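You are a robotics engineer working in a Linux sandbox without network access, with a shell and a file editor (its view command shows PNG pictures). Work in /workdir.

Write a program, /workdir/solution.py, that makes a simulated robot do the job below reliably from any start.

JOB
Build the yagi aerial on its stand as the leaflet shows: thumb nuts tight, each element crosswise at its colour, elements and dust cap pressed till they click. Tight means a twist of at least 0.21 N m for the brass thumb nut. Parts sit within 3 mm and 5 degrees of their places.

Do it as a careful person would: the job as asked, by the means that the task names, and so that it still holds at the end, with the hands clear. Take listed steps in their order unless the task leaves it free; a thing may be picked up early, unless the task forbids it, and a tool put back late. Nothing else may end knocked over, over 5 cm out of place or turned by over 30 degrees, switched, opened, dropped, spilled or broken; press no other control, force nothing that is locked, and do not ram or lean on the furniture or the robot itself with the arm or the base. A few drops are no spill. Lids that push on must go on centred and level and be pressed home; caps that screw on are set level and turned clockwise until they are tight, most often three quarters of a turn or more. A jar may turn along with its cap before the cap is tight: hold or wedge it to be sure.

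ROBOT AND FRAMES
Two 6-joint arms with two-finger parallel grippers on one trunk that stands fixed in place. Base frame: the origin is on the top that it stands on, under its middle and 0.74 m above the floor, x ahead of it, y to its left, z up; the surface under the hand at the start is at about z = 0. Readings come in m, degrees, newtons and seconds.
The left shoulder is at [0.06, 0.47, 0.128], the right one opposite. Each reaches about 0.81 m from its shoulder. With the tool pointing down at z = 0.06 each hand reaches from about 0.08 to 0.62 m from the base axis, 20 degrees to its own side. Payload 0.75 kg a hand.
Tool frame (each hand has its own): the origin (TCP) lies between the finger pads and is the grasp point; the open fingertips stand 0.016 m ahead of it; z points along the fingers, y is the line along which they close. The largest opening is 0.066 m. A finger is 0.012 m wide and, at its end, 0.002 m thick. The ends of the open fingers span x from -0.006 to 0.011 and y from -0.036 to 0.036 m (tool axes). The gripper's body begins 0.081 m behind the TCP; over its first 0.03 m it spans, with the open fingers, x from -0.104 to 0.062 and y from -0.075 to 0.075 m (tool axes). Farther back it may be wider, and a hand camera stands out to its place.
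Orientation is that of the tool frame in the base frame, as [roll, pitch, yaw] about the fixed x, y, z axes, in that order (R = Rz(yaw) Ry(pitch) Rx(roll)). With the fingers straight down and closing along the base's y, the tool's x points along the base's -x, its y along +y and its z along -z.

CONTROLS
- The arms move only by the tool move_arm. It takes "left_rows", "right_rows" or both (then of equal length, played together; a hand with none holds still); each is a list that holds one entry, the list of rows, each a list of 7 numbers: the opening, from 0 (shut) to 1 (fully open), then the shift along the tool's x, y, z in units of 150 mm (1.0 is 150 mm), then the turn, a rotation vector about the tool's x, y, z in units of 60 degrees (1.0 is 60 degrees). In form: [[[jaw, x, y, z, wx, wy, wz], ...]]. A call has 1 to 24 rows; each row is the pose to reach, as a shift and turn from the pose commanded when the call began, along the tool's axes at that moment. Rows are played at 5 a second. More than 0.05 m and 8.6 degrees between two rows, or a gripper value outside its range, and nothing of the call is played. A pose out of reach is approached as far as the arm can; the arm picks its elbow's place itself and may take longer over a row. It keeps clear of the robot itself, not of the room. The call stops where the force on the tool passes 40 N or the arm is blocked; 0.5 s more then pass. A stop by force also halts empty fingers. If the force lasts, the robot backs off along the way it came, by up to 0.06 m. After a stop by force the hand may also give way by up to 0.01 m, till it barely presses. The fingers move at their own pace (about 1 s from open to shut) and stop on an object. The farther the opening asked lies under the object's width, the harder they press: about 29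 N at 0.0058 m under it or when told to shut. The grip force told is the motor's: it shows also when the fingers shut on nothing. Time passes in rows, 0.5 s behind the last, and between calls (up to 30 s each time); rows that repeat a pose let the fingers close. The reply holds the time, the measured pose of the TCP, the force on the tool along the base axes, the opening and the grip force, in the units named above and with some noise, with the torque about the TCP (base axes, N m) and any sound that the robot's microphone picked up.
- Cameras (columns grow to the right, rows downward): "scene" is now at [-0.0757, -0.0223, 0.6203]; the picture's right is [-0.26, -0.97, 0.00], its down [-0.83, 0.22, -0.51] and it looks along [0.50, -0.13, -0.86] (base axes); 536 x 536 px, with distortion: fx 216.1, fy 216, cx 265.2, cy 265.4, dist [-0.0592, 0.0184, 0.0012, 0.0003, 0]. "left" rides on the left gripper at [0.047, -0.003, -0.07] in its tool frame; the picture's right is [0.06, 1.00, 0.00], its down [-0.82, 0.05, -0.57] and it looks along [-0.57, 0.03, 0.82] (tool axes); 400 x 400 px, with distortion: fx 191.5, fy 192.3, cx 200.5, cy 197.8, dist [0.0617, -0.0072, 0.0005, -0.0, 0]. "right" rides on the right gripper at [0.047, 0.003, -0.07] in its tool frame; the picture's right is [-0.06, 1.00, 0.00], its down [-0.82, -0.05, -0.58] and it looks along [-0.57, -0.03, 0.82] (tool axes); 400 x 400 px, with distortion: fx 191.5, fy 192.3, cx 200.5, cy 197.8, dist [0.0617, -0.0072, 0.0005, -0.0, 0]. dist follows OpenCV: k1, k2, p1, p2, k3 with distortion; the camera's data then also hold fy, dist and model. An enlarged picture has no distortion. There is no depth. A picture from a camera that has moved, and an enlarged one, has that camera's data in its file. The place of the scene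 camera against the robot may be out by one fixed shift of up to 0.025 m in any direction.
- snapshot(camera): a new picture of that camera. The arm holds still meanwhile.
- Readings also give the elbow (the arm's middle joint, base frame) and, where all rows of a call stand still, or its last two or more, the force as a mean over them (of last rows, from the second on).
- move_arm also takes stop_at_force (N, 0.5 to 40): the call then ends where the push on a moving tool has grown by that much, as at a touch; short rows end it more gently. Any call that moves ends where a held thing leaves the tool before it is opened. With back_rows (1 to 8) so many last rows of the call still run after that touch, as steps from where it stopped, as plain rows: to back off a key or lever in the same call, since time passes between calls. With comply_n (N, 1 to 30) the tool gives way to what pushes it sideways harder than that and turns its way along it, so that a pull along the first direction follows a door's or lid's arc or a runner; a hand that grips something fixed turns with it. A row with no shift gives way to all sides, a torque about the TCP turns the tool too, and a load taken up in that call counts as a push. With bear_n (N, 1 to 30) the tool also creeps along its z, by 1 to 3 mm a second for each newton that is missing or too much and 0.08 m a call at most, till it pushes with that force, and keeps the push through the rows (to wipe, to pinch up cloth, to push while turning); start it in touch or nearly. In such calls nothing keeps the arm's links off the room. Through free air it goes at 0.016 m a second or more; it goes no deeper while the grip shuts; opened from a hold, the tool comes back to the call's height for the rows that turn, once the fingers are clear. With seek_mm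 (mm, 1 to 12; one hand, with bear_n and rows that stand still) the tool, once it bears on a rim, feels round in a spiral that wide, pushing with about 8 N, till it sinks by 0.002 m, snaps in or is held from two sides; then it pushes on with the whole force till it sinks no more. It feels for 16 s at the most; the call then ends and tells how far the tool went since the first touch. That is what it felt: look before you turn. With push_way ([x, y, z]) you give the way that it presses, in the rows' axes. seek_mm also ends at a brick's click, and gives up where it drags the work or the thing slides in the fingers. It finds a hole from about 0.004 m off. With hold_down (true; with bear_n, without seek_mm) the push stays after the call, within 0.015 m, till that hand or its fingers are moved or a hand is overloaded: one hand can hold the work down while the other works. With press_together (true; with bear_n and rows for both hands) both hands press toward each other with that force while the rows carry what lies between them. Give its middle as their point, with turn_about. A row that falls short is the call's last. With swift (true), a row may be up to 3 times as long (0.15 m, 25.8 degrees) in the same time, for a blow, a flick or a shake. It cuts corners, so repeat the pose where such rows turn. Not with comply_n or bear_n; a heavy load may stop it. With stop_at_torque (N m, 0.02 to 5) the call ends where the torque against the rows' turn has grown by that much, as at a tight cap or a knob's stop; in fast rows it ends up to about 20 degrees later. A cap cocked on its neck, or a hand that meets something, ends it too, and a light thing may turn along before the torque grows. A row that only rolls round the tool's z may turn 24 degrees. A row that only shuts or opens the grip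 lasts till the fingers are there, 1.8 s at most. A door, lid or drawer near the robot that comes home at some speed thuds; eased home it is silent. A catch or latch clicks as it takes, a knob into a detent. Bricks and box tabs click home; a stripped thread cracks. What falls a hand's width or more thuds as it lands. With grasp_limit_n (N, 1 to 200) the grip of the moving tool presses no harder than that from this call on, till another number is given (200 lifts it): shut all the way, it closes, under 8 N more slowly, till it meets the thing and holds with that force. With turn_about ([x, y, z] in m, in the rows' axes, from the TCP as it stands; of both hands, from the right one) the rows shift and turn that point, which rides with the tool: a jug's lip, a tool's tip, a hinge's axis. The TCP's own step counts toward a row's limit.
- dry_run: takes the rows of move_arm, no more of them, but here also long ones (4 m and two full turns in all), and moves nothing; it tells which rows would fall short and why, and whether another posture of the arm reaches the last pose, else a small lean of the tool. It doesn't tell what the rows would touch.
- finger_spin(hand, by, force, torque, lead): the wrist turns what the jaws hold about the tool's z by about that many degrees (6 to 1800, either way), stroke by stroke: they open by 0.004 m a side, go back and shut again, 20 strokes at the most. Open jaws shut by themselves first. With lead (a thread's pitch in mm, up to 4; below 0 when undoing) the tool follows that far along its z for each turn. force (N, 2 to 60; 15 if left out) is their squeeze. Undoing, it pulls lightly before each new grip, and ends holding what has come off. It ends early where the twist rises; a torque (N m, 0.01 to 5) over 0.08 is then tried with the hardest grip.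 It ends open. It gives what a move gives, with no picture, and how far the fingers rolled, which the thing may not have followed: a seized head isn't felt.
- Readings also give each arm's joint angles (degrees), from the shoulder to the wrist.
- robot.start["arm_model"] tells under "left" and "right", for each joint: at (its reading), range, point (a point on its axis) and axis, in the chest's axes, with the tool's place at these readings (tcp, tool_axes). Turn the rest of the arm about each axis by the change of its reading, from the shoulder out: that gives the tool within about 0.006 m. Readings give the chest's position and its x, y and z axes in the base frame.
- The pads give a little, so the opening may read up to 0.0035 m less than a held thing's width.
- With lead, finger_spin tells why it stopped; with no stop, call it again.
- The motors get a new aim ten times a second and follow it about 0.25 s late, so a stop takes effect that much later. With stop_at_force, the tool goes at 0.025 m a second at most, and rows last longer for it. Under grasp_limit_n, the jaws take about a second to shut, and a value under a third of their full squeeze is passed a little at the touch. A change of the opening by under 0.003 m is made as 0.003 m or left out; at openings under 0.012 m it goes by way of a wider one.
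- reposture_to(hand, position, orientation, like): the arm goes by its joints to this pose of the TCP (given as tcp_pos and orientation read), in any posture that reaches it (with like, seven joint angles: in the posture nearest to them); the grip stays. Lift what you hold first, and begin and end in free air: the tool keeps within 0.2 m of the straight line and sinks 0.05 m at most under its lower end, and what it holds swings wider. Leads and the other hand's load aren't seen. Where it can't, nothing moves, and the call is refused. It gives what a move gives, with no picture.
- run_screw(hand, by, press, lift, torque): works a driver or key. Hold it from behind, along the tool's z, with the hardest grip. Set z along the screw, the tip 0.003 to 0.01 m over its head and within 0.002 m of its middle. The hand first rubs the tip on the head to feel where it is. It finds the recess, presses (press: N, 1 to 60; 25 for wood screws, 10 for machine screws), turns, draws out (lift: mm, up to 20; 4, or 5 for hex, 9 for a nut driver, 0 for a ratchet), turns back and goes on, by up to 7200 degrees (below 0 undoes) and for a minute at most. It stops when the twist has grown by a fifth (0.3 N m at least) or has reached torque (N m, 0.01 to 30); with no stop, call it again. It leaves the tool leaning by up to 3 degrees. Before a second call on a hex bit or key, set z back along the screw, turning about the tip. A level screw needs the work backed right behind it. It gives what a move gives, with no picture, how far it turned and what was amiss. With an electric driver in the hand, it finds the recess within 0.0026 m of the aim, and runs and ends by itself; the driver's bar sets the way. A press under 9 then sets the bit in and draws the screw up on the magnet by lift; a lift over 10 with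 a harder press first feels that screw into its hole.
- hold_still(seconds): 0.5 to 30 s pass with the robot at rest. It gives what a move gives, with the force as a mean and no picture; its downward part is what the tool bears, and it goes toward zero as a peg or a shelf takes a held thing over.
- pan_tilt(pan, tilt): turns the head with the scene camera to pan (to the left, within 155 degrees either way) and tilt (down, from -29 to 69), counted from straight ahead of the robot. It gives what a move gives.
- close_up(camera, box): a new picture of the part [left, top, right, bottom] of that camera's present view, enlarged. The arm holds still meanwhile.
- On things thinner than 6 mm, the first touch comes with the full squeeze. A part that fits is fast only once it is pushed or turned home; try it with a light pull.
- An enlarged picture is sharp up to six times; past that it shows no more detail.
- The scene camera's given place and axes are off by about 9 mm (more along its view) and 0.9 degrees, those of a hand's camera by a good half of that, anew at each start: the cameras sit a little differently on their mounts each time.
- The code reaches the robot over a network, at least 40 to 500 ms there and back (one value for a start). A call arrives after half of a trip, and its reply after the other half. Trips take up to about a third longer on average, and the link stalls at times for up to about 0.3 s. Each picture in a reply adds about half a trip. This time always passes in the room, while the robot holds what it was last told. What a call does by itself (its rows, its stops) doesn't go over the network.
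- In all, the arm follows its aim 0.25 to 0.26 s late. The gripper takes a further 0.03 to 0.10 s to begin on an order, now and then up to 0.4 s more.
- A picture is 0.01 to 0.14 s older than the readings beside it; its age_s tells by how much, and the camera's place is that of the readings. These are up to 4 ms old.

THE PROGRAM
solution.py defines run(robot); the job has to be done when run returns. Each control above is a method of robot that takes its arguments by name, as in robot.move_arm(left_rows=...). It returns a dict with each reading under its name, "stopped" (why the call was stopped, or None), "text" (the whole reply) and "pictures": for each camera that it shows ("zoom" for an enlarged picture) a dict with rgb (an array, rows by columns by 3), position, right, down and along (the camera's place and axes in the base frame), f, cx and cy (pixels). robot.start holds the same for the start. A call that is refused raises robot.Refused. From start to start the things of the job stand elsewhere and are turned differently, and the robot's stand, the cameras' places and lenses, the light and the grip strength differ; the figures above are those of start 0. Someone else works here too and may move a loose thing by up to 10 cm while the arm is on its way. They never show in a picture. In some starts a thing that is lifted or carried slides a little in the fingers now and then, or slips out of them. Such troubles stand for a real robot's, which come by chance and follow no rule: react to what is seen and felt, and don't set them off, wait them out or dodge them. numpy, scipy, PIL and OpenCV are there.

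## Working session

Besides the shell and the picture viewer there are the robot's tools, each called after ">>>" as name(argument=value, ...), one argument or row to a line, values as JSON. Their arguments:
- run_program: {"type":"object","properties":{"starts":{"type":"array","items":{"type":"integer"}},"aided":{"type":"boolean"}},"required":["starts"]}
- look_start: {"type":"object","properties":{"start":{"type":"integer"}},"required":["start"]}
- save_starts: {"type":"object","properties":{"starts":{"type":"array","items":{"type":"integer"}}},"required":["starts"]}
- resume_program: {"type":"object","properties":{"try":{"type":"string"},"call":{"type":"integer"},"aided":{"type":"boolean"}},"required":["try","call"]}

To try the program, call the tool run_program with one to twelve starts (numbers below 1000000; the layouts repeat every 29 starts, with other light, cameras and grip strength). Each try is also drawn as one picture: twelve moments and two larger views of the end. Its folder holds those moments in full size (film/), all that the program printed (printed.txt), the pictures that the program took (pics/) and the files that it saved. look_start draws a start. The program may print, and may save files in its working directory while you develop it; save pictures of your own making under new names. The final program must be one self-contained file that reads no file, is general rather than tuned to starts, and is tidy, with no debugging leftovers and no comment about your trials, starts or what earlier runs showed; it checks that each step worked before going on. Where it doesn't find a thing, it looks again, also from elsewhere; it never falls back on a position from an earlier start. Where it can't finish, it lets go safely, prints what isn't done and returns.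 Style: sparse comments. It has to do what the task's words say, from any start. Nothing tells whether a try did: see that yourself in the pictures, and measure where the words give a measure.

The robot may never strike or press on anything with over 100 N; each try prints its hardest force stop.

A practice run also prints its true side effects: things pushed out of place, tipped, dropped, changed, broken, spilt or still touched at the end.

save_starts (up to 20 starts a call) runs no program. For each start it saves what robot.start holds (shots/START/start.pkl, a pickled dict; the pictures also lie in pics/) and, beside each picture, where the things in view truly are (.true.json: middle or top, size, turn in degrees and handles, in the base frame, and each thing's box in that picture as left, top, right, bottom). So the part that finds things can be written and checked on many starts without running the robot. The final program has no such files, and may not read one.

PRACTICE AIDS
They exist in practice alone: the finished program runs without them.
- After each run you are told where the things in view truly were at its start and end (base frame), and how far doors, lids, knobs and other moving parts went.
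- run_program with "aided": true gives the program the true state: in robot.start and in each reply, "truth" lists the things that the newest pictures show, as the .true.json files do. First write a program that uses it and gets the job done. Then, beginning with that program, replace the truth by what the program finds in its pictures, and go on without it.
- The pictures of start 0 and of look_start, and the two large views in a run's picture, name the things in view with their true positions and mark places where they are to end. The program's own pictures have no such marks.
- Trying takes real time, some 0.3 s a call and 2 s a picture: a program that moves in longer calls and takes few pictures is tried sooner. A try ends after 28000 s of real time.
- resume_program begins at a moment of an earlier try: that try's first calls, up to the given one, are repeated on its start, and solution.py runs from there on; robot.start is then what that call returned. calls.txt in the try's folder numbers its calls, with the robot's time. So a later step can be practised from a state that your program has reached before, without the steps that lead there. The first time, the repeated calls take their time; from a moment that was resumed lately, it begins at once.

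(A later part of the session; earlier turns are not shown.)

```bash
cd /workdir; cat src/g_hands.py
```

```text
BACK = 0.035


class Grasp:
    """A way to hold a part: the tool's pose in the part's frame, and the width between the fingers."""

    def __init__(self, point, approach, closing, width, cost=0.0, centre=3.2):
        self.T = frame(point, np.c_[np.cross(closing, approach), closing, approach]) @ frame(mm(-centre, 0, -16))
        self.width, self.cost, self.opening = width * MM, cost, (width + 14) * MM


def backed(T, distance):
    return T @ frame([0, 0, -distance])


def raised(T, height):
    return shifted(T, EZ * height)


def squared(hold, kind):
    """The hold with the part's sides flat on the pads."""
    closing = hold[1, :3]
    side = unit(closing * [1, 1, 0] if kind in COLOUR else closing * (abs(closing) == abs(closing).max()))
    return hold @ frame(R=rot(np.cross(side, closing)))


def fitting(kind, candidates, room=0.0014):
    """Grasps from (point, approach, closing, width, cost), either way round, where the fingers go past the part."""
    alone, centre = [Thing(kind, np.eye(4))], dict(nut=0.0, cap=2.0).get(kind, 3.2)
    found = [Grasp(point, approach, closing * side, width, cost, centre) for point, approach, closing, width, cost in candidates for side in (1, -1)]
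    return [g for g in found if gap(gripper(round(g.width / MM) + 5), g.T, alone) > room]


@functools.lru_cache(None)
def grasps(kind, turns=0, rare=False):
    """Ways to carry a part as it lies; the rare ones are for narrow places."""
    down, width = underside(kind, turns), 30 if kind == 'nut' else 16
    if kind in COLOUR and turns == 1:
        styles = [(mm(4.5, 0, 10 if kind == 'nut' else 7), EY, width, 0), (mm(3, 0, 7.3), EZ, 14.5, 0.5)]
    elif kind in COLOUR:
        styles = [(mm(0, 0, 12 if turns else 4 if kind == 'nut' else 5), rz(a * RAD)[:, 0], width, 0) for a in range(0, 180, 15)]
    elif turns:
        styles = [(mm(0, 0, -2.5), EY, 8, 0), (mm(0, 0, 12), EX, 12, 0)]
    elif kind == 'white':
        styles = [(mm(-3.2, 0, 11), EY, 24, 0.3), (mm(3.5, 0, 9), EZ, 42, 0), (mm(3, 0, 27), EY, 10, 1), (mm(2.5, 0, -7.5), EY, 8, 1.5)]
    else:
        styles = [(mm(3.6, 0, 14), EY, 18, 0), (mm(3, 0, 4), EZ, 32.6, 0.3), (mm(2.5, 0, -7.5), EY, 8, 1.2)]
        styles += [(mm(-2, 0, 6), EY, 18, 2.5)] * rare
    ranges = ((0, 8, -8, 20, -20, 33, -33, 45, -45), (0, 3), (0, 1.8, -3), (0, 14, -14)) if rare else ((0, 15, -15, 30, -30), (0, 2.5), (0,), (0,))
    candidates = []
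    for (point, closing, width, cost), tilt, rise, shift, lean in itertools.product(styles, *ranges):
        lift, aside = rise + 5 * abs(math.sin(tilt * RAD)), np.cross(closing, down)
        if (kind in ORDER or not (rise or shift or lean)) and not (rise and point[0] < 0):
            R = rot(closing * tilt * RAD) @ rot(aside * lean * RAD)
            candidates.append((point + (aside * shift - down * lift) * MM, R @ down, R @ closing, width,
                               cost + abs(tilt) / (30 if kind in ORDER else 5) + (rise + abs(shift)) / 3 + abs(lean) / 15 + rare))
    return fitting(kind, candidates, 0.0004 if rare else 0.0014)


@functools.lru_cache(None)
def tipping(kind, turns):
    """Ways to hold a part that lies wrong so that the hand can lay it down a quarter turn better."""
    point, width = dict(nut=(mm(2.5, 0, 5.5 + 2 * turns), 30), cap=(mm(2.5, 0, 2.5 + 3 * turns), 16)).get(kind, (mm(1, 0, -5.5), 8))
    return fitting(kind, [(point, ry(angle * RAD) @ underside(kind, turns), EY, width, abs(angle - 45) / 20) for angle in (45, 39, 51, 33, 57)])


@functools.lru_cache(None)
def slanted(kind):
    """Ways to take a lying element so that the hand can stand it up."""
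    found = []
    for tilt, cost in ((40, 0), (35, 0.3), (44, 0.3)):
        approach = np.array([math.cos(tilt * RAD), 0, -math.sin(tilt * RAD)])
        if kind == 'white':
            corner, wire = mm(-8, 0, 20.9), mm(0, 0, 13.7)
            point = corner + approach * ((wire - corner) @ approach - 3 * MM) + np.cross(EY, approach) * MM
        else:
            point = mm(4.2, 0, 15.8) + np.cross(EY, approach) * 5 * MM
        found.append(Grasp(point, approach, EY, 24 if kind == 'white' else 18, cost))
    return found


def levelled(part, T):
    """The nearest pose in which a part lies flat, and the angle to it."""
    turn = np.cross(T[:3, :3] @ underside(part.kind, tumbled(part.kind, T)), -EZ)
    middle = frame(apply(T, part.shape.solids[0].corners.mean(0)))
    return middle @ frame(R=rot(turn)) @ inv(middle) @ T, np.linalg.norm(turn)


class Hands(Cell):
    """Finding, taking and laying down loose things."""

    def __init__(self, robot):
        super().__init__(robot)
        self.lost, self.failures = [], 0

    def reachable(self, arm, T, opening, things, back=BACK):
        """How free (up to 5 mm) the fingers are on their way in to T; below zero where they cannot go."""
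        qs = [arm.solve(backed(T, d)) for d in (0, back)]
        if any(q is None or q[4] < 0.22 or q[2] < 0.33 for q in qs):
            return -1.0
        hand = gripper(round(opening / MM / 2) * 2)
        if lowest(hand, T) < -0.001 or gap(hand, T, things, 0.002) < 0.0002:
            return -1.0
        tall = self.room(arm, qs[1], [t for t in things if t.hi[2] > 0.1], opening, 0.02) / 4
        return min([gap(hand, backed(T, d), things, 0.005) for d in (0.003, 0.012, 0.024)] + [self.room(arm, qs[1], things, opening, 0.005), tall])

    def choices(self, T, options, things, arms=None, count=6):
        """The best (cost, arm, grasp) for a part at T."""
        ranked = []
        for arm, grasp in itertools.product(arms or self.arms, options):
            q = arm.solve(T @ grasp.T)
            if q is not None:
                lean = math.acos(min(1, -(T @ grasp.T)[2, 2]))
                whim = self.dice.uniform(0, 0.7) * self.failures
                ranked.append((grasp.cost + 0.5 * lean + 0.15 * self.effort(q, arm.q) + max(0, 0.8 - q[2]) * 2 + whim, arm, grasp))
        found = []
        for cost, arm, grasp in sorted(ranked, key=lambda r: r[0]):
            if len(found) >= count and cost > sorted(f[0] for f in found)[count - 1]:
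                break
            for spare, extra in ((14, 0), (9, 0.8), (6, 2)):
                fitted = copy.copy(grasp)
                fitted.opening = grasp.width + spare * MM
                room = self.reachable(arm, T @ grasp.T, fitted.opening, things)
                if room > 0.0015:
                    found.append((cost + extra + max(0, 0.0045 - room) * 700, arm, fitted))
                    if room > 0.003:
                        break
        return sorted(found, key=lambda f: f[0])[:count]

    def view(self, place, skip=0):
        """Brings a hand's camera over a place; returns that arm."""
        options, around = [], place + mm(*[[x, y, 2] for x in (-12, 0, 12) for y in (-12, 0, 12)])
        tall = [s for t in self.things() if t.kind != 'pole' and t.hi[2] > 0.015 and (t.built or t.kind not in STOCK) for s in t.solids]
        for arm in sorted(self.arms, key=lambda a: np.linalg.norm(a.chain.base[:2] - place[:2])):
            for q in self.viewpoints(arm, place, (0.19,) if not skip else (0.19, 0.25)):
                eye = (arm.pose(q) @ arm.mount())[:3, 3]
                hidden = np.mean(np.any([s.hides(eye, around) for s in tall], 0))
                options.append((self.effort(q, arm.q) + 4 * hidden + 12 * (1 + arm.pose(q)[2, 2]), arm, q))
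            if len(options) > 3:
                break
        options.sort(key=lambda o: o[0])
        for _, arm, q in options[min(skip * 5, len(options) - 1):]:
            if self.route(arm, q) is not None:
                arm.jaw = 1.0
                self.travel(arm, q)
                return arm
        return None

    def inspect(self, place, skip=0, span=0.2):
        """Looks closely at a place and what lies round it."""
        arm = self.view(place, skip)
        if arm:
            self.sight([arm.look(place, span)], place[:2], span * 1.4, True, arm.fingers())

    def loose(self, kind):
        return [t for t in self.parts if t.kind == kind and not t.built]

    def confirm(self, part):
        """Makes sure of a part's pose; false if it is not there."""
        for skip in range(3):
            if part not in self.parts or part.sure:
                break
            self.inspect(part.middle, skip=skip)
        if part in self.parts and not part.sure:
            self.parts.remove(part)
        return part in self.parts

    def find(self, kind, near):
        """A loose part of this kind, closely seen."""
        def hiding_places():
            yield from self.lost
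            yield None
            yield from [t.middle for t in self.parts if not (t.sure or t.built) and COLOUR.get(t.kind, t.kind) == COLOUR.get(kind, kind)]
            yield from (np.array([0.15, y, 0.01]) for y in (0.62, -0.62))
            yield from (apply(self.stand.T, mm(x, 0, 10)) for x in (-20, 90, 400, 490, 250))
            yield from (np.array([x, y, 0.01]) for x, y in itertools.product((0.06, 0.3), (0.64, -0.64)))
            yield from (np.array([x, y * side, 0.01]) for side, x in zip((1, -1, 1, -1), (0.2, 0.33, 0.46, 0.1)) for y in np.arange(-0.6, 0.61, 0.15))
            yield None
        for place in hiding_places():
            while self.loose(kind):
                part = min(self.loose(kind), key=lambda t: np.linalg.norm(t.middle - near) - 0.05 * t.sure)
                if self.confirm(part) and part.kind == kind:
                    self.lost = []
                    return part
                self.lost.append(part.middle)
            if place is None:
                self.survey()
            else:
                self.inspect(place, span=0.3)
        raise Trouble('no %s part is to be found' % kind)

    def refit(self, view, thing, T, slack, turn, covers):
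        """The pose of a thing that should be within slack (m) of T."""
        scale = view.pixels(MM, apply(T, thing.shape.solids[0].corners.mean(0)))
        paint = view.paint.get(PAINT.get(thing.kind, thing.kind))
        reaches = tuple(int(np.clip(k * scale, 3, 14)) for k in (3, 2, 1.2, 0.8))
        prior = doubt(slack, turn)
        fits = [fit_shape([view], thing.shape, T, prior, covers, reaches, paint)]
        if fits[0].score < 0.68:
            fits.append(best_fit(view, thing.shape, [T], 2 * slack / MM * scale, prior, covers, 1, reaches, paint))
        return max(fits, key=lambda fit: fit.score)

    def covers(self, arm, place, *without):
        near = [t for t in self.things(*without) if t.kind != 'pole' and max((t.lo - place).max(), (place - t.hi).max()) < 0.07]
        load = [s.moved(arm.pose() @ arm.hold) for s in arm.load.shape.solids] if arm.load else []
        return arm.fingers() + load + [s for t in near for s in t.solids]

    def pick(self, arm, part, grasp):
        arm.jaw = min(1.0, grasp.opening / WIDEST)
        self.travel(arm, arm.solve(backed(part.T @ grasp.T, BACK), 0))
        for distance in (0.02, 0.009):
            view, covers = arm.look(part.middle, 0.085), self.covers(arm, part.middle, part)
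            fit = self.refit(view, part, part.T, 0.005, (1.5, 1.5, 5) if part.kind in COLOUR else 5, covers)
            self.debug('pick', part.kind, arm.hand, 'score', fit.score, 'shift', between(part.T, fit.T) * [1e3, 1e3, 1e3, 57, 57, 57], 'low', lowest(part.shape, fit.T) * 1e3)
            if fit.score < (0.38 if tumbled(part.kind, part.T) else 0.48) or abs(fit.T[:3, 3] - part.T[:3, 3]).max() > 0.016:
                part.sure = False
                arm.move(backed(arm.pose(), 0.02))
                raise Trouble('the %s part is not where it was' % part.kind)
            flat, tilt = levelled(part, fit.T)
            if tilt < 6 * RAD:
                fit = self.refit(view, part, flat, 0.002, (0.1, 0.1, 3), covers)
            part.put(fit.T)
            arm.move(backed(part.T @ grasp.T, distance), 0.005)
        goal = part.T @ grasp.T
        arm.settle(backed(goal, 0.009))
        arm.move(goal, 0.003)
        miss = arm.settle(goal, 0.0009, tries=2)
        self.debug('   at', between(goal, arm.pose()) * [1e3, 1e3, 1e3, 57, 57, 57], arm.reply[arm.hand + '_wrist_force'])
        if miss > 0.0025:
            part.sure = False
            arm.move(backed(arm.pose(), 0.03), learn=False)
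            raise Trouble('the fingers do not get round the %s part' % part.kind)
        width = arm.take(part)
        self.debug('   width', width * 1e3, grasp.width * 1e3)
        if not grasp.width - 0.005 < width < grasp.width + 0.003:
            self.release(arm, grasp.opening)
            raise Trouble('the fingers missed the %s part' % part.kind)
        arm.move(raised(arm.pose(), 0.03))
        self.check_hold(arm)

    def check_hold(self, arm, turn=0.7, covers=()):
        """Measures how the load sits in the fingers; returns the view, in the base frame."""
        part = arm.load
        view = arm.look(apply(arm.hold, mm(0, 0, -4)), 0.1, True)
        covers = arm.fingers(True) + [s.moved(inv(arm.pose())) for s in covers]
        hold, pads = squared(arm.hold, part.kind), frame(mm(3, 0, 11))
        fit = self.refit(view, part, hold, 0.002, (1.2, turn, 1.2), covers)
        angles = (0, -10, 10, -22, 22, -35, 35) if fit.score < 0.62 else (0, -8, 8)
        slid = max((self.refit(view, part, pads @ frame(R=ry(a * RAD)) @ inv(pads) @ hold, 0.005, (2, 5, 2), covers) for a in angles), key=lambda f: f.score)
        self.debug('   hold', part.kind, fit.score, between(arm.hold, fit.T) * [1e3, 1e3, 1e3, 57, 57, 57], 'loose', slid.score, between(arm.hold, slid.T)[[0, 2, 4]] * [1e3, 1e3, 57])
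        fit = slid if slid.score > fit.score + 0.06 else fit
        if fit.score < 0.4 or arm.width < 0.004:
            raise Trouble('the %s part has slipped' % part.kind)
        arm.hold, view.pose = fit.T, arm.pose() @ view.pose
        return view

    def release(self, arm, opening, back=BACK):
        part = arm.load
        part.put(arm.pose() @ arm.hold)
        part.sure, arm.load = False, None
        arm.grip(opening)
        arm.move(backed(arm.pose(), back))

    def lay(self, arm, T, opening):
        part = arm.load
        self.travel(arm, arm.solve(raised(T, 0.025) @ inv(arm.hold), 0))
        self.check_hold(arm)
        arm.move(raised(T, 0.008) @ inv(arm.hold))
        arm.move(T @ inv(arm.hold), 0.003)
        self.release(arm, opening)
        part.put(T)
        part.sure = True

    def forget(self, thing, place):
        self.lost = [place * [1, 1, 0] + 0.01 * EZ]
        if thing is self.boom:
            self.boom = None
        else:
            self.parts.remove(thing)

    def put_back(self, arm):
        """Returns the load to where it was taken, or notes where it fell."""
        load = arm.load
        if arm.grip(0) < 0.004:
            arm.load = None
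            self.forget(load, arm.pose()[:3, 3])
            return
        T = raised(arm.origin, max(0, load.lo[2] - lowest(load.shape, arm.origin @ arm.hold)))
        self.travel(arm, arm.solve(raised(T, 0.03), 0))
        arm.move(raised(T, 0.001), 0.003)
        self.release(arm, arm.width + 0.012)

    def spots(self, part, near, extra=()):
        """Free places on the bench for a part, the nearest first."""
        things = self.things(part) + list(extra)
        places = [np.array([x, y, 0.0]) for x in np.arange(0.13, 0.48, 0.025) for y in np.arange(-0.6, 0.61, 0.04)]
        disc = Shape(0)
        disc.solids = [prism((0, 0), 0.036, 0.001, 0.02, 16)]
        return (p for p in sorted(places, key=lambda p: np.linalg.norm((p - near)[:2])) if gap(disc, frame(p), things, 0.012) >= 0.012)

    def carriers(self, part, options=None):
        """The best (cost, arm, grasp) of either arm for a part as it lies."""
        for family in [options] if options else (grasps(part.kind, tumbled(part.kind, part.T), rare) for rare in (False, True)):
            found = [c for arm in self.arms for c in self.choices(part.T, family, self.things(part), [arm], 5)]
            if found:
                break
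        return sorted(found, key=lambda c: c[0])

    def removal(self, part, carriers, takers, near, turns, extra=()):
        """The best (arm, grasp, pose) to lay a part where one of the takers, each (arm, grasp), can get it."""
        things, best = self.things(part), None
        for count, p in enumerate(self.spots(part, near, extra) if carriers else []):
            if best and count > best[1] + 12:
                break
            for yaw in np.arange(12) * 30 * RAD:
                T = resting(part.kind, p, yaw, turns)
                for taker, slant in takers:
                    q = taker.solve(T @ slant.T, 12 * RAD)
                    if q is None or q[4] < 0.5 or q[2] < 0.7:
                        continue
                    base = slant.cost + 2 * np.linalg.norm((p - near)[:2]) + 0.3 * abs(q[3]) + 0.1 * abs(q[5])
                    if best and base + carriers[0][0] > best[0] or self.reachable(taker, T @ slant.T, slant.opening + 0.01, things + list(extra)) < 0.004:
                        continue
                    for cost, arm, grasp in carriers:
                        there = arm.solve(T @ grasp.T)
                        if there is not None:
                            cost += base + 0.15 * self.effort(there, arm.solve(part.T @ grasp.T)) + 0.3 * (arm is not taker)
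                            if (not best or cost < best[0]) and self.reachable(arm, T @ grasp.T, grasp.opening, things) > 0.003:
                                best = (cost, count, arm, grasp, T)
        return best and best[2:]

    def carry(self, part, arm, grasp, T):
        self.debug('restage', part.kind, arm.hand, 'width', grasp.width, 'open', grasp.opening, 'cost', grasp.cost, 'from', part.middle * 1e3, 'to', T[:3, 3] * 1e3, tumbled(part.kind, part.T), tumbled(part.kind, T))
        self.pick(arm, part, grasp)
        self.lay(arm, T, grasp.width + 0.012)

    def handles(self, kind, turns):
        """An (arm, grasp) of either arm that is of use for a part lying so."""
        return list(itertools.product(self.arms, tipping(kind, turns)[:2] if turns else grasps(kind)[:1]))

    def restage(self, part, takers, near, extra=()):
        """Moves a part to a better place, or else a neighbour that is in the way."""
        neighbours = [t for t in self.parts if t is not part and not t.built and gap(t.shape, t.T, [part], 0.035) < 0.035]
        for thing in [part] + neighbours:
            turns = tumbled(thing.kind, thing.T)
            if thing is part or self.confirm(thing):
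                plan = self.removal(thing, self.carriers(thing), takers if thing is part and not turns else self.handles(thing.kind, turns), near, turns,
                                    list(extra) + [Thing('boom', part.T, box_shape(0.1, 0.1, 0.1))] * (thing is not part))
                if plan:
                    return self.carry(thing, *plan)
        raise Trouble('no way to move the %s part' % part.kind)

    def tip(self, part, near):
        """Lays a part that lies wrong a quarter turn better, or else where that can be done."""
        turns = tumbled(part.kind, part.T)
        spins = [part.T @ frame(R=rz(a * RAD)) for a in range(0, 360, 180 if part.kind in ORDER else 30 if turns == 2 else 360)]
        part.put(min(spins, key=lambda T: min((c[0] for c in self.choices(T, tipping(part.kind, turns), self.things(part), count=1)), default=9)))
        plan = self.removal(part, self.carriers(part, tipping(part.kind, turns)), self.handles(part.kind, turns - 1), near, turns - 1)
        if plan:
            self.carry(part, *plan)
            part.sure = False
        else:
            self.restage(part, None, near)

    def fetch(self, kind, takers, near):
        """Gets a part of this kind into the hand of one of the takers; returns that arm."""
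        moved = 0
        for _ in range(7):
            part = self.find(kind, near)
            if tumbled(kind, part.T):
                self.tip(part, near)
                continue
            things = self.things(part)
            direct = [c for arm in self.arms for c in self.choices(part.T, [g for a, g in takers if a is arm], things, [arm], 1)]
            cost, arm, grasp = min(direct, key=lambda c: c[0], default=(99, None, None))
            self.debug('fetch', kind, part.middle * 1e3, 'cost', cost)
            if cost < 2.5 + 2 * moved:
                self.pick(arm, part, grasp)
                return arm
            self.restage(part, takers if kind in ORDER else [(a, g) for a, g in takers if g is grasps(kind)[0]], near)
            moved += 1
        raise Trouble('the %s part is hard to get at' % kind)
```

```bash
cd /workdir; cat src/h_job.py
```

```text
TWIST = 0.3


class Job(Hands):
    """The steps of the leaflet."""

    def seat(self):
        return self.stand.T @ frame([0, 0, SEAT])

    def socket(self, slot):
        return self.seat() @ frame([SOCKETS[slot], 0, 0], rz(math.pi))

    def home(self, kind):
        """Where the first part of a kind belongs."""
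        return self.socket(ORDER.index(kind)) if kind in ORDER else self.seat() if kind == 'nut' else raised(self.socket(1), 0.021)

    def get_ready(self):
        for arm in self.arms:
            arm.sync()
            arm.move(raised(arm.pose(), max(0.01, 0.27 - arm.pose()[2, 3])), 0.04)
        self.find_fixtures()
        self.calibrate()
        for x in (0, 160, 320, 470):
            self.inspect(apply(self.stand.T, mm(x, 0, 10)), span=0.24)

    def clear_site(self):
        """Moves the parts that would be hard to get at beside the finished aerial."""
        aerial = [Thing('boom', self.seat())] + [Thing(kind, self.socket(slot)) for slot, kind in enumerate(ORDER)]
        fixed = self.body + self.furniture + [self.stand] + aerial
        for part in sorted(self.parts, key=lambda t: -gap(t.shape, t.T, aerial, 0.11)):
            if not part.built and gap(part.shape, part.T, aerial, 0.11) < 0.11 and self.confirm(part):
                easy = any(cost < 2.5 for cost, _, _ in self.choices(part.T, grasps(part.kind, tumbled(part.kind, part.T)), fixed, count=1))
                self.debug('site', part.kind, part.middle * 1e3, 'easy', easy)
                if not easy and self.carriers(part):
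                    self.restage(part, self.takers(part.kind, self.home(part.kind)), part.middle, aerial)

    def boom_fit(self, arm, T, xs, slack, turn, held=False):
        """The boom's pose from views of the stretches at xs."""
        views = [arm.look(apply(T, [x, 0, 0]), span, held) for x, span in xs]
        covers = arm.fingers(held) + ([] if held else self.stand.solids[3:5])
        guesses = [T @ frame([shift, 0, 0]) for shift in ((-0.02, 0, 0.02) if slack > 0.006 else (0,))]
        prior = about(doubt(slack, turn, T[:3, :3]), apply(T, [xs[0][0], 0, 0]), T[:3, 3])
        fits = [best_fit(views[0], SHAPES['boom'], [G], views[0].pixels(min(2 * slack, 0.014), apply(T, [xs[0][0], 0, 0])), prior, covers) for G in guesses]
        fit = max(fits, key=lambda fit: fit.score + 0.03 * marks_match(views, fit.T))
        return fit_shape(views, SHAPES['boom'], fit.T, prior, covers, (8, 5, 3), anchor=T)

    def boom_grasp(self, middle, goal):
        boom, options = self.boom, []
        for arm, shift, tilt, side in itertools.product(self.arms, (0, -12, 12), (0, 15, -15, 28, -28), (1, -1)):
            grasp = Grasp(mm(middle + shift, 0, -15 + 5 * abs(math.sin(tilt * RAD))), ry(tilt * RAD) @ -EZ, EY * side, 22)
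            ends = [arm.solve(T @ grasp.T) for T in (boom.T, goal, raised(goal, 0.04))]
            if all(q is not None and q[2] > 0.4 for q in ends):
                cost = abs(shift) / 10 + abs(tilt) / 20 + 0.5 * (side > 0) + max(0, 1.0 - min(q[2] for q in ends))
                options.append((cost + 0.1 * self.effort(ends[0], ends[1]), arm, grasp))
        for _, arm, grasp in sorted(options, key=lambda o: o[0]):
            if self.reachable(arm, boom.T @ grasp.T, grasp.opening, self.things(boom)) > 0.003:
                return arm, grasp
        raise Trouble('there is no way to take the boom')

    def boom_views(self, hold, scale=1.0):
        """The stretches of the boom that the camera of a hand with this hold shows."""
        x, ahead = inv(hold)[0, 3], -np.sign(hold[0, 0])
        return [(x + 0.01 * ahead, 0.13 * scale)] + [(x + 0.16 * ahead, 0.1 * scale)] * bool(0 < x + 0.16 * ahead < 0.46)

    def check_boom_hold(self, arm):
        fit = self.boom_fit(arm, arm.hold, self.boom_views(arm.hold), 0.003, (1, 3, 1), True)
        self.debug('   hold', fit.score, between(arm.hold, fit.T) * [1e3, 1e3, 1e3, 57, 57, 57])
        if fit.score < 0.35 or arm.width < 0.015:
            raise Trouble('the boom has slipped')
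        arm.hold = fit.T

    def take_boom(self, middle, goal):
        """Grips the boom near middle (mm) so that the hand can bring it to goal."""
        boom = self.boom
        arm, grasp = self.boom_grasp(middle, goal)
        self.debug('boom', arm.hand, grasp.T[:3, 3] * 1e3, grasp.T[:3, 0])
        arm.jaw = 1.0
        self.travel(arm, arm.solve(backed(boom.T @ grasp.T, 0.07), 0))
        for distance, slack in ((0.035, 0.012), (0.02, 0.003)):
            fit = self.boom_fit(arm, boom.T, self.boom_views(inv(grasp.T), 1.5), slack, (1, 1, 2))
            self.debug('   fit', fit.score, between(boom.T, fit.T) * [1e3, 1e3, 1e3, 57, 57, 57])
            if fit.score < 0.4:
                self.boom = None
                raise Trouble('the boom is not where it was')
            boom.put(fit.T)
            arm.move(backed(boom.T @ grasp.T, distance))
            arm.jaw = grasp.opening / WIDEST
        arm.move(boom.T @ grasp.T, 0.005)
        arm.settle(boom.T @ grasp.T, 0.001, tries=2)
        arm.take(boom)
        for part in self.parts:
            part.sure &= gap(part.shape, part.T, [boom], 0.01) >= 0.01
        return arm

    def wiggle(self, arm, top, bottom, radius, turns=2):
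        """Lowers the load from one pose to the other along a spiral, so that it finds its way in."""
        poses = [shifted(nudged(top, between(top, bottom) * t), rz(2 * math.pi * turns * t) @ EX * radius * min(1, 2.5 * t, 8 * (1 - t)))
                 for t in np.linspace(0, 1, 8 * turns + 1)[1:]]
        path = [arm.solve(T @ inv(arm.hold), 0) for T in poses]
        if any(q is None for q in path):
            raise Trouble('a pose is out of reach')
        return arm.follow(path, False)

    def sloping(self, seat, rise, along=0.0):
        """The boom with its far end on the rest block and its drilled end raised."""
        pivot = frame(mm(55, 0, -17))
        return seat @ frame([along, 0, rise]) @ pivot @ frame(R=ry(math.atan2(rise, 0.353))) @ inv(pivot)

    def bring_boom(self):
        """Rests the boom on the stand, its holes short of the studs."""
        goal = self.sloping(self.seat(), 0.0323, 0.012)
        arm = self.take_boom(228, goal)
        arm.move(raised(arm.pose(), 0.05))
        self.check_boom_hold(arm)
        self.travel(arm, arm.solve(raised(goal, 0.025) @ inv(arm.hold), 0))
        self.check_boom_hold(arm)
        arm.move(raised(goal, 0.008) @ inv(arm.hold))
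        arm.move(raised(goal, -0.001) @ inv(arm.hold), 0.002)
        self.check_boom_hold(arm)
        self.debug('   down', between(goal, arm.pose() @ arm.hold) * [1e3, 1e3, 1e3, 57, 57, 57], arm.reply[arm.hand + '_wrist_force'])
        self.release(arm, 0.04)

    def thread_boom(self):
        """Takes the resting boom between its holes and lets it down over the studs."""
        arm = self.take_boom(27, self.seat())
        studs, holes = apply(self.stand.T, mm(27, 0, 40)), mm(40, 0, -17)
        arm.move(raised(arm.pose(), 0.004), 0.002)
        for radius in (0.0004, 0.0015, 0.003):
            self.check_boom_hold(arm)
            seat = self.site(arm, studs, 0.2, [self.stand]) @ self.seat()
            above = self.sloping(seat, 0.0365)
            arm.move(above @ inv(arm.hold), 0.003)
            arm.settle(above @ inv(arm.hold), 0.0006, apply(arm.hold, holes))
            self.snap('above')
            self.wiggle(arm, above, self.sloping(seat, 0.023), radius)
            self.check_boom_hold(arm)
            self.debug('   wiggle', radius * 1e3, (apply(inv(seat) @ arm.pose() @ arm.hold, holes) - holes) * 1e3, arm.reply[arm.hand + '_wrist_force'])
            if (apply(inv(seat) @ arm.pose() @ arm.hold, holes) - holes)[2] < 0.0285:
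                break
            arm.move(above @ inv(arm.hold), 0.003)
        else:
            raise Trouble('the boom does not go onto the studs')
        self.wiggle(arm, self.sloping(seat, 0.023), self.sloping(seat, -0.002), 0.0003)
        self.debug('   down', (apply(inv(seat) @ arm.pose() @ arm.hold, holes) - holes) * 1e3, arm.reply[arm.hand + '_wrist_force'])
        self.release(arm, 0.036)
        fit = self.boom_fit(arm, seat, [(0.035, 0.16)], 0.003, 1)
        miss = apply(inv(seat) @ fit.T, holes) - holes
        self.debug('   seated', fit.score, miss * 1e3, between(seat, fit.T)[3:] * 57)
        self.boom.put(fit.T)
        if fit.score < 0.35 or (abs(miss) > mm(7, 4, 4)).any():
            raise Trouble('the boom does not lie on the stand')
        self.boom.put(self.seat())
        self.boom.built = True

    def mount_boom(self):
        for _ in range(3):
            if self.boom is None:
                self.survey()
        if self.boom is None:
            raise Trouble('the boom is not to be seen')
        if np.linalg.norm(self.boom.T[:3, 3] - self.seat()[:3, 3]) > 0.06 or self.boom.T[2, 3] < 0.05:
            self.bring_boom()
        self.thread_boom()

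    def straighten_boom(self):
        """Centres the boom's far end on its rest block by shutting the fingers round it there."""
        arm, grasp = self.boom_grasp(394, self.seat())
        end, bias, arm.jaw = mm(394, 0, 0), 0.0, 0.8
        self.travel(arm, arm.solve(backed(self.seat() @ grasp.T, 0.04), 0))
        for tries in range(5):
            seat = self.site(arm, apply(self.seat(), end), 0.18, [self.stand]) @ self.seat()
            fit = self.boom_fit(arm, seat, [(end[0], 0.18)], 0.004, 0.5)
            miss = apply(inv(seat) @ fit.T, end) - end
            self.debug('   straight', arm.hand, fit.score, miss * 1e3)
            if fit.score > 0.35 and abs(miss[1]) < 0.0009 + 0.0002 * tries:
                return
            bias -= 0.5 * np.clip(miss[1], -0.003, 0.003) * bool(tries)
            goal = seat @ frame([0, bias, 0.004]) @ grasp.T
            arm.move(goal, 0.006)
            arm.settle(goal, 0.0005, mm(0, 0, 12))
            arm.grip(0)
            arm.grip(0.05)
            arm.move(backed(goal, 0.036))
        raise Trouble('the boom does not lie straight')

    def upright_poses(self, arm, home, hold, yaws):
        """Poses of a round part at home, one for each heading of the camera at which the arm gets it there."""
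        found = []
        for yaw in yaws:
            T = home @ frame(R=rz(yaw * RAD - heading(-inv(hold)[:3, 0])))
            qs = [arm.solve(raised(T, height) @ inv(hold), 6 * RAD) for height in (0, 0.04)]
            if all(q is not None and q[2] > 0.45 for q in qs):
                found.append((qs[0][5] * arm.chain.side, T))
        return [T for _, T in sorted(found, key=lambda f: f[0])]

    def site(self, arm, place, span, marks):
        """The shift of the fixed things marks near a place, as this arm's readings have it just now."""
        view, shape = arm.look(place, span), joined(*((t.shape, shifted(t.T, -place)) for t in marks))
        fit = best_fit(view, shape, [frame(place)], view.pixels(0.006, place), doubt((0.003, 0.003, 0.002), 0.3), self.covers(arm, place, *marks), 1, (9, 6, 4, 3))
        self.debug('   site', fit.score, between(frame(place), fit.T) * [1e3, 1e3, 1e3, 57, 57, 57])
        if fit.score < 0.3:
            raise Trouble('the aerial is not made out')
        return fit.T @ frame(-place)

    def takers(self, kind, home):
        """Each (arm, grasp) that can bring a part of this kind to home."""
        if kind in COLOUR:
            vertical = [g for g in grasps(kind) if g.cost == 0]
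            return [(arm, g) for arm in self.arms if self.upright_poses(arm, home, inv(vertical[0].T), range(0, 360, 90)) for g in vertical]
        found = []
        for arm, grasp in itertools.product(self.arms, slanted(kind)):
            qs = [arm.solve(raised(home, height) @ grasp.T, 7 * RAD) for height in (0, 0.04)]
            if all(q is not None and q[2] > 0.7 and q[4] > 0.3 for q in qs):
                found.append((arm, grasp))
        return found

    def set_over(self, kind, home, top, span, marks):
        """Brings a round part down over the pin that stands top high on home."""
        arm = self.fetch(kind, self.takers(kind, home), home[:3, 3])
        T = self.upright_poses(arm, home, arm.hold, range(0, 360, 15))[0]
        self.travel(arm, arm.solve(shifted(T, (T @ inv(arm.hold))[:3, 0] * 0.028 + EZ * (top + 0.016)) @ inv(arm.hold), 0))
        self.check_hold(arm)
        T = self.site(arm, home[:3, 3], span, marks) @ T
        arm.move(raised(T, top + 0.012) @ inv(arm.hold))
        for radius in (0.0005, 0.0015, 0.0025):
            arm.move(raised(T, top + 0.004) @ inv(arm.hold), 0.004)
            arm.settle(raised(T, top + 0.004) @ inv(arm.hold), 0.0006, arm.hold[:3, 3])
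            self.wiggle(arm, raised(T, top + 0.002), raised(T, top - 0.007), radius)
            self.check_hold(arm)
            self.debug('   set', between(T, arm.pose() @ arm.hold) * [1e3, 1e3, 1e3, 57, 57, 57], arm.reply[arm.hand + '_wrist_force'])
            if (inv(T) @ arm.pose() @ arm.hold)[2, 3] < top - 0.0023:
                return arm, T
        raise Trouble('the %s does not go on' % kind)

    def find_nut(self, arm, nut, place):
        fit = self.refit(arm.look(place + 0.01 * EZ, 0.07), nut, frame(place), 0.003, 1, arm.fingers())
        if fit.score < 0.5:
            self.forget(nut, place)
            raise Trouble('the nut has left the stud')
        return fit.T[:3, 3]

    def wrench(self, arm):
        """Turns the gripped nut on by small steps; returns the twist (N m) that it has borne."""
        twists = [0.0]
        while len(twists) < 12 and sum(twist >= TWIST for twist in twists) < 2 and twists[-1] < 0.45:
            arm.roll(2.5 * RAD, rest=2)
            twists.append(arm.reply[arm.hand + '_torque'][2])
        self.debug('   wrench', np.array(twists), arm.reply[arm.hand + '_wrist_force'])
        return max(twists)

    def screw(self, arm, nut, seat):
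        """Turns the nut down its stud in long strokes of the wrist, and then tight."""
        side, limit = arm.chain.side, 165 * RAD
        seen = self.find_nut(arm, nut, seat + 0.005 * EZ)
        arm.roll(-math.pi if arm.q[5] * side > 0 else math.pi)
        centre, seated, firm = (seen + self.find_nut(arm, nut, seen)) / 2, False, 0
        for _ in range(22):
            height, twist = seen[2] - seat[2], 0.0
            arm.roll(-limit - arm.q[5] * side if not seated else min(0, 90 * RAD - arm.q[5] * side) - 7 * RAD)
            arm.settle(frame([*centre[:2], seen[2] + 0.0195], pointing(heading(-arm.pose()[:3, 0]))), 0.0007, tries=3)
            arm.grip(0)
            if seated:
                twist = self.wrench(arm)
                seated, firm = twist > 0.15, firm + (twist > 0.15)
            else:
                if height > 0.0075:
                    arm.move(raised(arm.pose(), -0.002), learn=False)
                seated = arm.roll(limit - arm.q[5] * side, (23 if height > 0.0028 else 11) * RAD, stop_at_torque=0.15)
                self.debug('   roll', seated, arm.q[5] * side / RAD, arm.reply[arm.hand + '_torque'], arm.reply[arm.hand + '_wrist_force'], arm.pose()[:3, 3] * 1e3)
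            arm.grip(0.044)
            seen = self.find_nut(arm, nut, np.r_[centre[:2], seen[2]])
            self.debug('   height', (seen - seat) * 1e3)
            if seen[2] - seat[2] < 0.003 and twist >= (TWIST if firm < 4 else 0.26):
                return
        raise Trouble('the thumb nut does not get tight')

    def fasten(self, x):
        home, marks = self.seat() @ frame([x, 0, 0]), [self.stand, self.boom]
        nut = self.landed('nut', home)
        if nut:
            arm, grasp = self.takers('nut', home)[0]
            arm.jaw, T = 0.67, self.upright_poses(arm, home, inv(grasp.T), range(0, 360, 15))[0]
            self.travel(arm, arm.solve(raised(T @ grasp.T, 0.04), 0))
            seat = self.site(arm, home[:3, 3], 0.16, marks) @ T
            arm.move(raised(seat @ grasp.T, 0.02))
        else:
            arm, seat = self.set_over('nut', home, 0.0123, 0.16, marks)
            nut, arm.load = arm.load, None
            nut.put(home)
            nut.built = True
            arm.roll(165 * RAD - arm.q[5] * arm.chain.side, stop_at_torque=0.15)
        try:
            arm.grip(0.044)
            self.screw(arm, nut, seat[:3, 3])
        finally:
            arm.grip(0.044)
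            arm.move(raised(arm.pose(), 0.03))

    def sight_socket(self, arm, slot, home, turn=0.7):
        """Measures the hold and the socket in one picture; returns the socket as this arm's readings have it just now."""
        view = self.check_hold(arm, turn, self.boom.solids)
        place, offset = home[:3, 3], inv(self.boom.T) @ self.socket(slot)
        guess = frame(place, self.socket(slot)[:3, :3]) @ inv(offset)
        prior = about(doubt(0.003, 0.7), place, guess[:3, 3])
        fit = best_fit(view, socket_shape(slot), [guess], view.pixels(0.009, place), prior, self.covers(arm, place, self.boom), 1, (12, 8, 5, 3))
        home = fit.T @ offset
        rel = inv(home) @ arm.pose() @ arm.hold
        self.debug('   boom', fit.score, between(self.socket(slot), home) * [1e3, 1e3, 1e3, 57, 57, 57], 'tip', (apply(rel, mm(0, 0, -12)) + mm(0, 0, 12)) * 1e3, rotvec(rel[:3, :3]) * 57, arm.reply[arm.hand + '_wrist_force'])
        if fit.score < 0.35:
            raise Trouble('the socket is not made out')
        return home

    def insert(self, arm, slot):
        """Lowers the held element till its peg stands in the socket; returns the socket's pose."""
        home, tip, drift = self.socket(slot), -PEG * EZ, np.zeros(3)
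        self.travel(arm, arm.solve(raised(home, 0.034) @ inv(arm.hold), 0))
        home = self.sight_socket(arm, slot, home)
        for tries in range(6):
            arm.move(raised(home, 0.018) @ inv(arm.hold), 0.004)
            home = self.sight_socket(arm, slot, home, 3 if tries else 1)
            aim = shifted(home, -drift)
            arm.move(raised(aim, 0.015) @ inv(arm.hold), 0.004)
            self.debug('   settle', arm.settle(raised(aim, 0.015) @ inv(arm.hold), 0.0008, apply(arm.hold, tip)) * 1e3)
            arm.move(raised(aim, 0.008) @ inv(arm.hold), 0.002, learn=False)
            self.debug('   low', (apply(inv(home) @ arm.pose() @ arm.hold, tip) - tip) * 1e3)
            for force, stir in ((6, 0), (8, 0.0012)):
                arm.bear(arm.pose(), force, apply(arm.hold, tip), stir)
                home = self.sight_socket(arm, slot, home, 2)
                T = arm.pose() @ arm.hold
                miss = apply(T, tip) - apply(home, tip)
                if miss[2] < 0.0075 and np.linalg.norm((T - home)[:2, 3]) < 0.004:
                    return home
                if np.linalg.norm(miss[:2]) > 0.002:
                    break
            drift = np.clip(drift + 0.3 * miss * [1, 1, 0], -0.0015, 0.0015)
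            arm.move(raised(arm.pose(), 0.017 - miss[2]), 0.004, learn=False)
        raise Trouble('the %s element does not go into its socket' % ORDER[slot])

    def push(self, arm, T, point, forces):
        """Presses this point of the tool down toward where T has it, harder each time, till it clicks."""
        for force in forces:
            if arm.clicked or arm.bear(T, force, point):
                break
            self.debug('   bear', force, arm.reply[arm.hand + '_wrist_force'], arm.reply[arm.hand + '_torque'], between(T, arm.pose()) * [1e3, 1e3, 1e3, 57, 57, 57])
        arm.follow([arm.q], False)

    def leave(self, arm, seen, home):
        """Pushes the load, which stands in its place, as hard as the grip allows, and lets go."""
        part = arm.load
        self.push(arm, seen @ inv(arm.hold), arm.hold[:3, 3], (9, 15))
        self.release(arm, arm.width + 0.011, 0.03)
        part.put(home)
        part.built, part.clicked = True, arm.clicked

    def press(self, part):
        """Presses a part that stands in its place with the shut fingertips till it clicks."""
        top, tip = EZ * part.shape.points[:, 2].max(), mm(3.2, 0, 16)
        pokes = [Grasp(top, -EZ, rz(a * RAD) @ EY, 0, abs(a) / 180) for a in (0, 90, -90, 180)]
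        for _, arm, poke in self.choices(part.T, pokes, self.things(part), count=3):
            if part.clicked:
                break
            arm.jaw, arm.clicked = 0.6, False
            self.travel(arm, arm.solve(backed(part.T @ poke.T, 0.025), 0))
            fit = self.refit(arm.look(part.middle, 0.09), part, raised(part.T, 0.003), 0.004, 1.5, self.covers(arm, part.middle, part))
            self.debug('press', part.kind, arm.hand, fit.score, between(part.T, fit.T) * [1e3, 1e3, 1e3, 57, 57, 57])
            if fit.score < 0.45:
                continue
            goal, arm.jaw = frame(fit.T[:3, 3], part.T[:3, :3]) @ poke.T, 0.0
            arm.move(backed(goal, 0.007), 0.004)
            arm.settle(backed(goal, 0.007), 0.001, tip)
            arm.move(goal, 0.003, learn=False)
            self.push(arm, raised(goal, -0.003), tip, (10, 17, 23, 28, 33))
            arm.move(backed(goal, 0.03))
            part.clicked = arm.clicked
        if not part.clicked:
            raise Trouble('the %s part does not click' % part.kind)

    def standing(self, home):
        return next((t for t in self.parts if t.built and np.allclose(t.T[:3, 3], home[:3, 3])), None)

    def landed(self, kind, home):
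        """The part that stands on home, also if it got there by slipping from the fingers."""
        if not self.standing(home) and any(np.linalg.norm((p - home[:3, 3])[:2]) < 0.03 for p in self.lost):
            arm, part = self.view(home[:3, 3]) or self.arms[0], Thing(kind, home)
            view, covers = arm.look(part.middle, 0.1), self.covers(arm, part.middle)
            fit = self.refit(view, part, raised(home, 0.005), 0.004, 2, covers)
            self.debug('landed', kind, fit.score, between(home, fit.T) * [1e3, 1e3, 1e3, 57, 57, 57])
            if fit.score > 0.6 and painted(view, kind, fit.T, covers) > 0.5:
                part.built, self.lost = True, []
                self.parts.append(part)
        return self.standing(home)

    def mount_element(self, slot):
        home = self.socket(slot)
        if not self.landed(ORDER[slot], home):
            arm = self.fetch(ORDER[slot], self.takers(ORDER[slot], home), home[:3, 3])
            arm.clicked = False
            self.leave(arm, self.insert(arm, slot), home)
        self.press(self.standing(home))

    def mount_cap(self):
        home = self.home('cap')
        if not self.landed('cap', home):
            for arm in self.arms:
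                arm.clicked = False
            marks = [self.standing(self.socket(slot)) for slot in range(3)]
            self.leave(*self.set_over('cap', home, 0.01, 0.11, marks), home)
        self.press(self.standing(home))

    def steps(self):
        return ([('find the stand', self.get_ready), ('clear the stand', self.clear_site), ('put the boom on the studs', self.mount_boom),
                 ('straighten the boom', self.straighten_boom), ('clear the bench beside the boom', self.clear_site)]
                + [('tighten thumb nut %d' % (k + 1), functools.partial(self.fasten, x)) for k, x in enumerate(STUDS)]
                + [('press in element %d (%s)' % (k + 1, kind), functools.partial(self.mount_element, k)) for k, kind in enumerate(ORDER)]
                + [('press on the dust cap', self.mount_cap), ('take the hands clear', self.withdraw)])

    def withdraw(self):
        for arm in self.arms:
            if arm.load:
                self.put_back(arm)
        for arm in self.arms:
            self.park(arm)

    def attempt(self, step, tries=6):
        """Runs a step, again after each mishap; returns what went wrong if it never works."""
        for self.failures in range(tries):
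            try:
                for arm in self.arms:
                    if arm.load:
                        self.put_back(arm)
                return step()
            except (Trouble, self.robot.Refused) as error:
                why = str(error)
                self.debug('TROUBLE', why)
        return why


def run(robot):
    job = Job(robot)
    steps = job.steps()
    for k, (name, step) in enumerate(steps):
        why = job.attempt(step)
        if why:
            job.attempt(job.withdraw, 2)
            print('Stopped: %s. Not done: %s.' % (why, '; '.join(name for name, _ in steps[k:])))
            return
    print('The aerial is built.')
```

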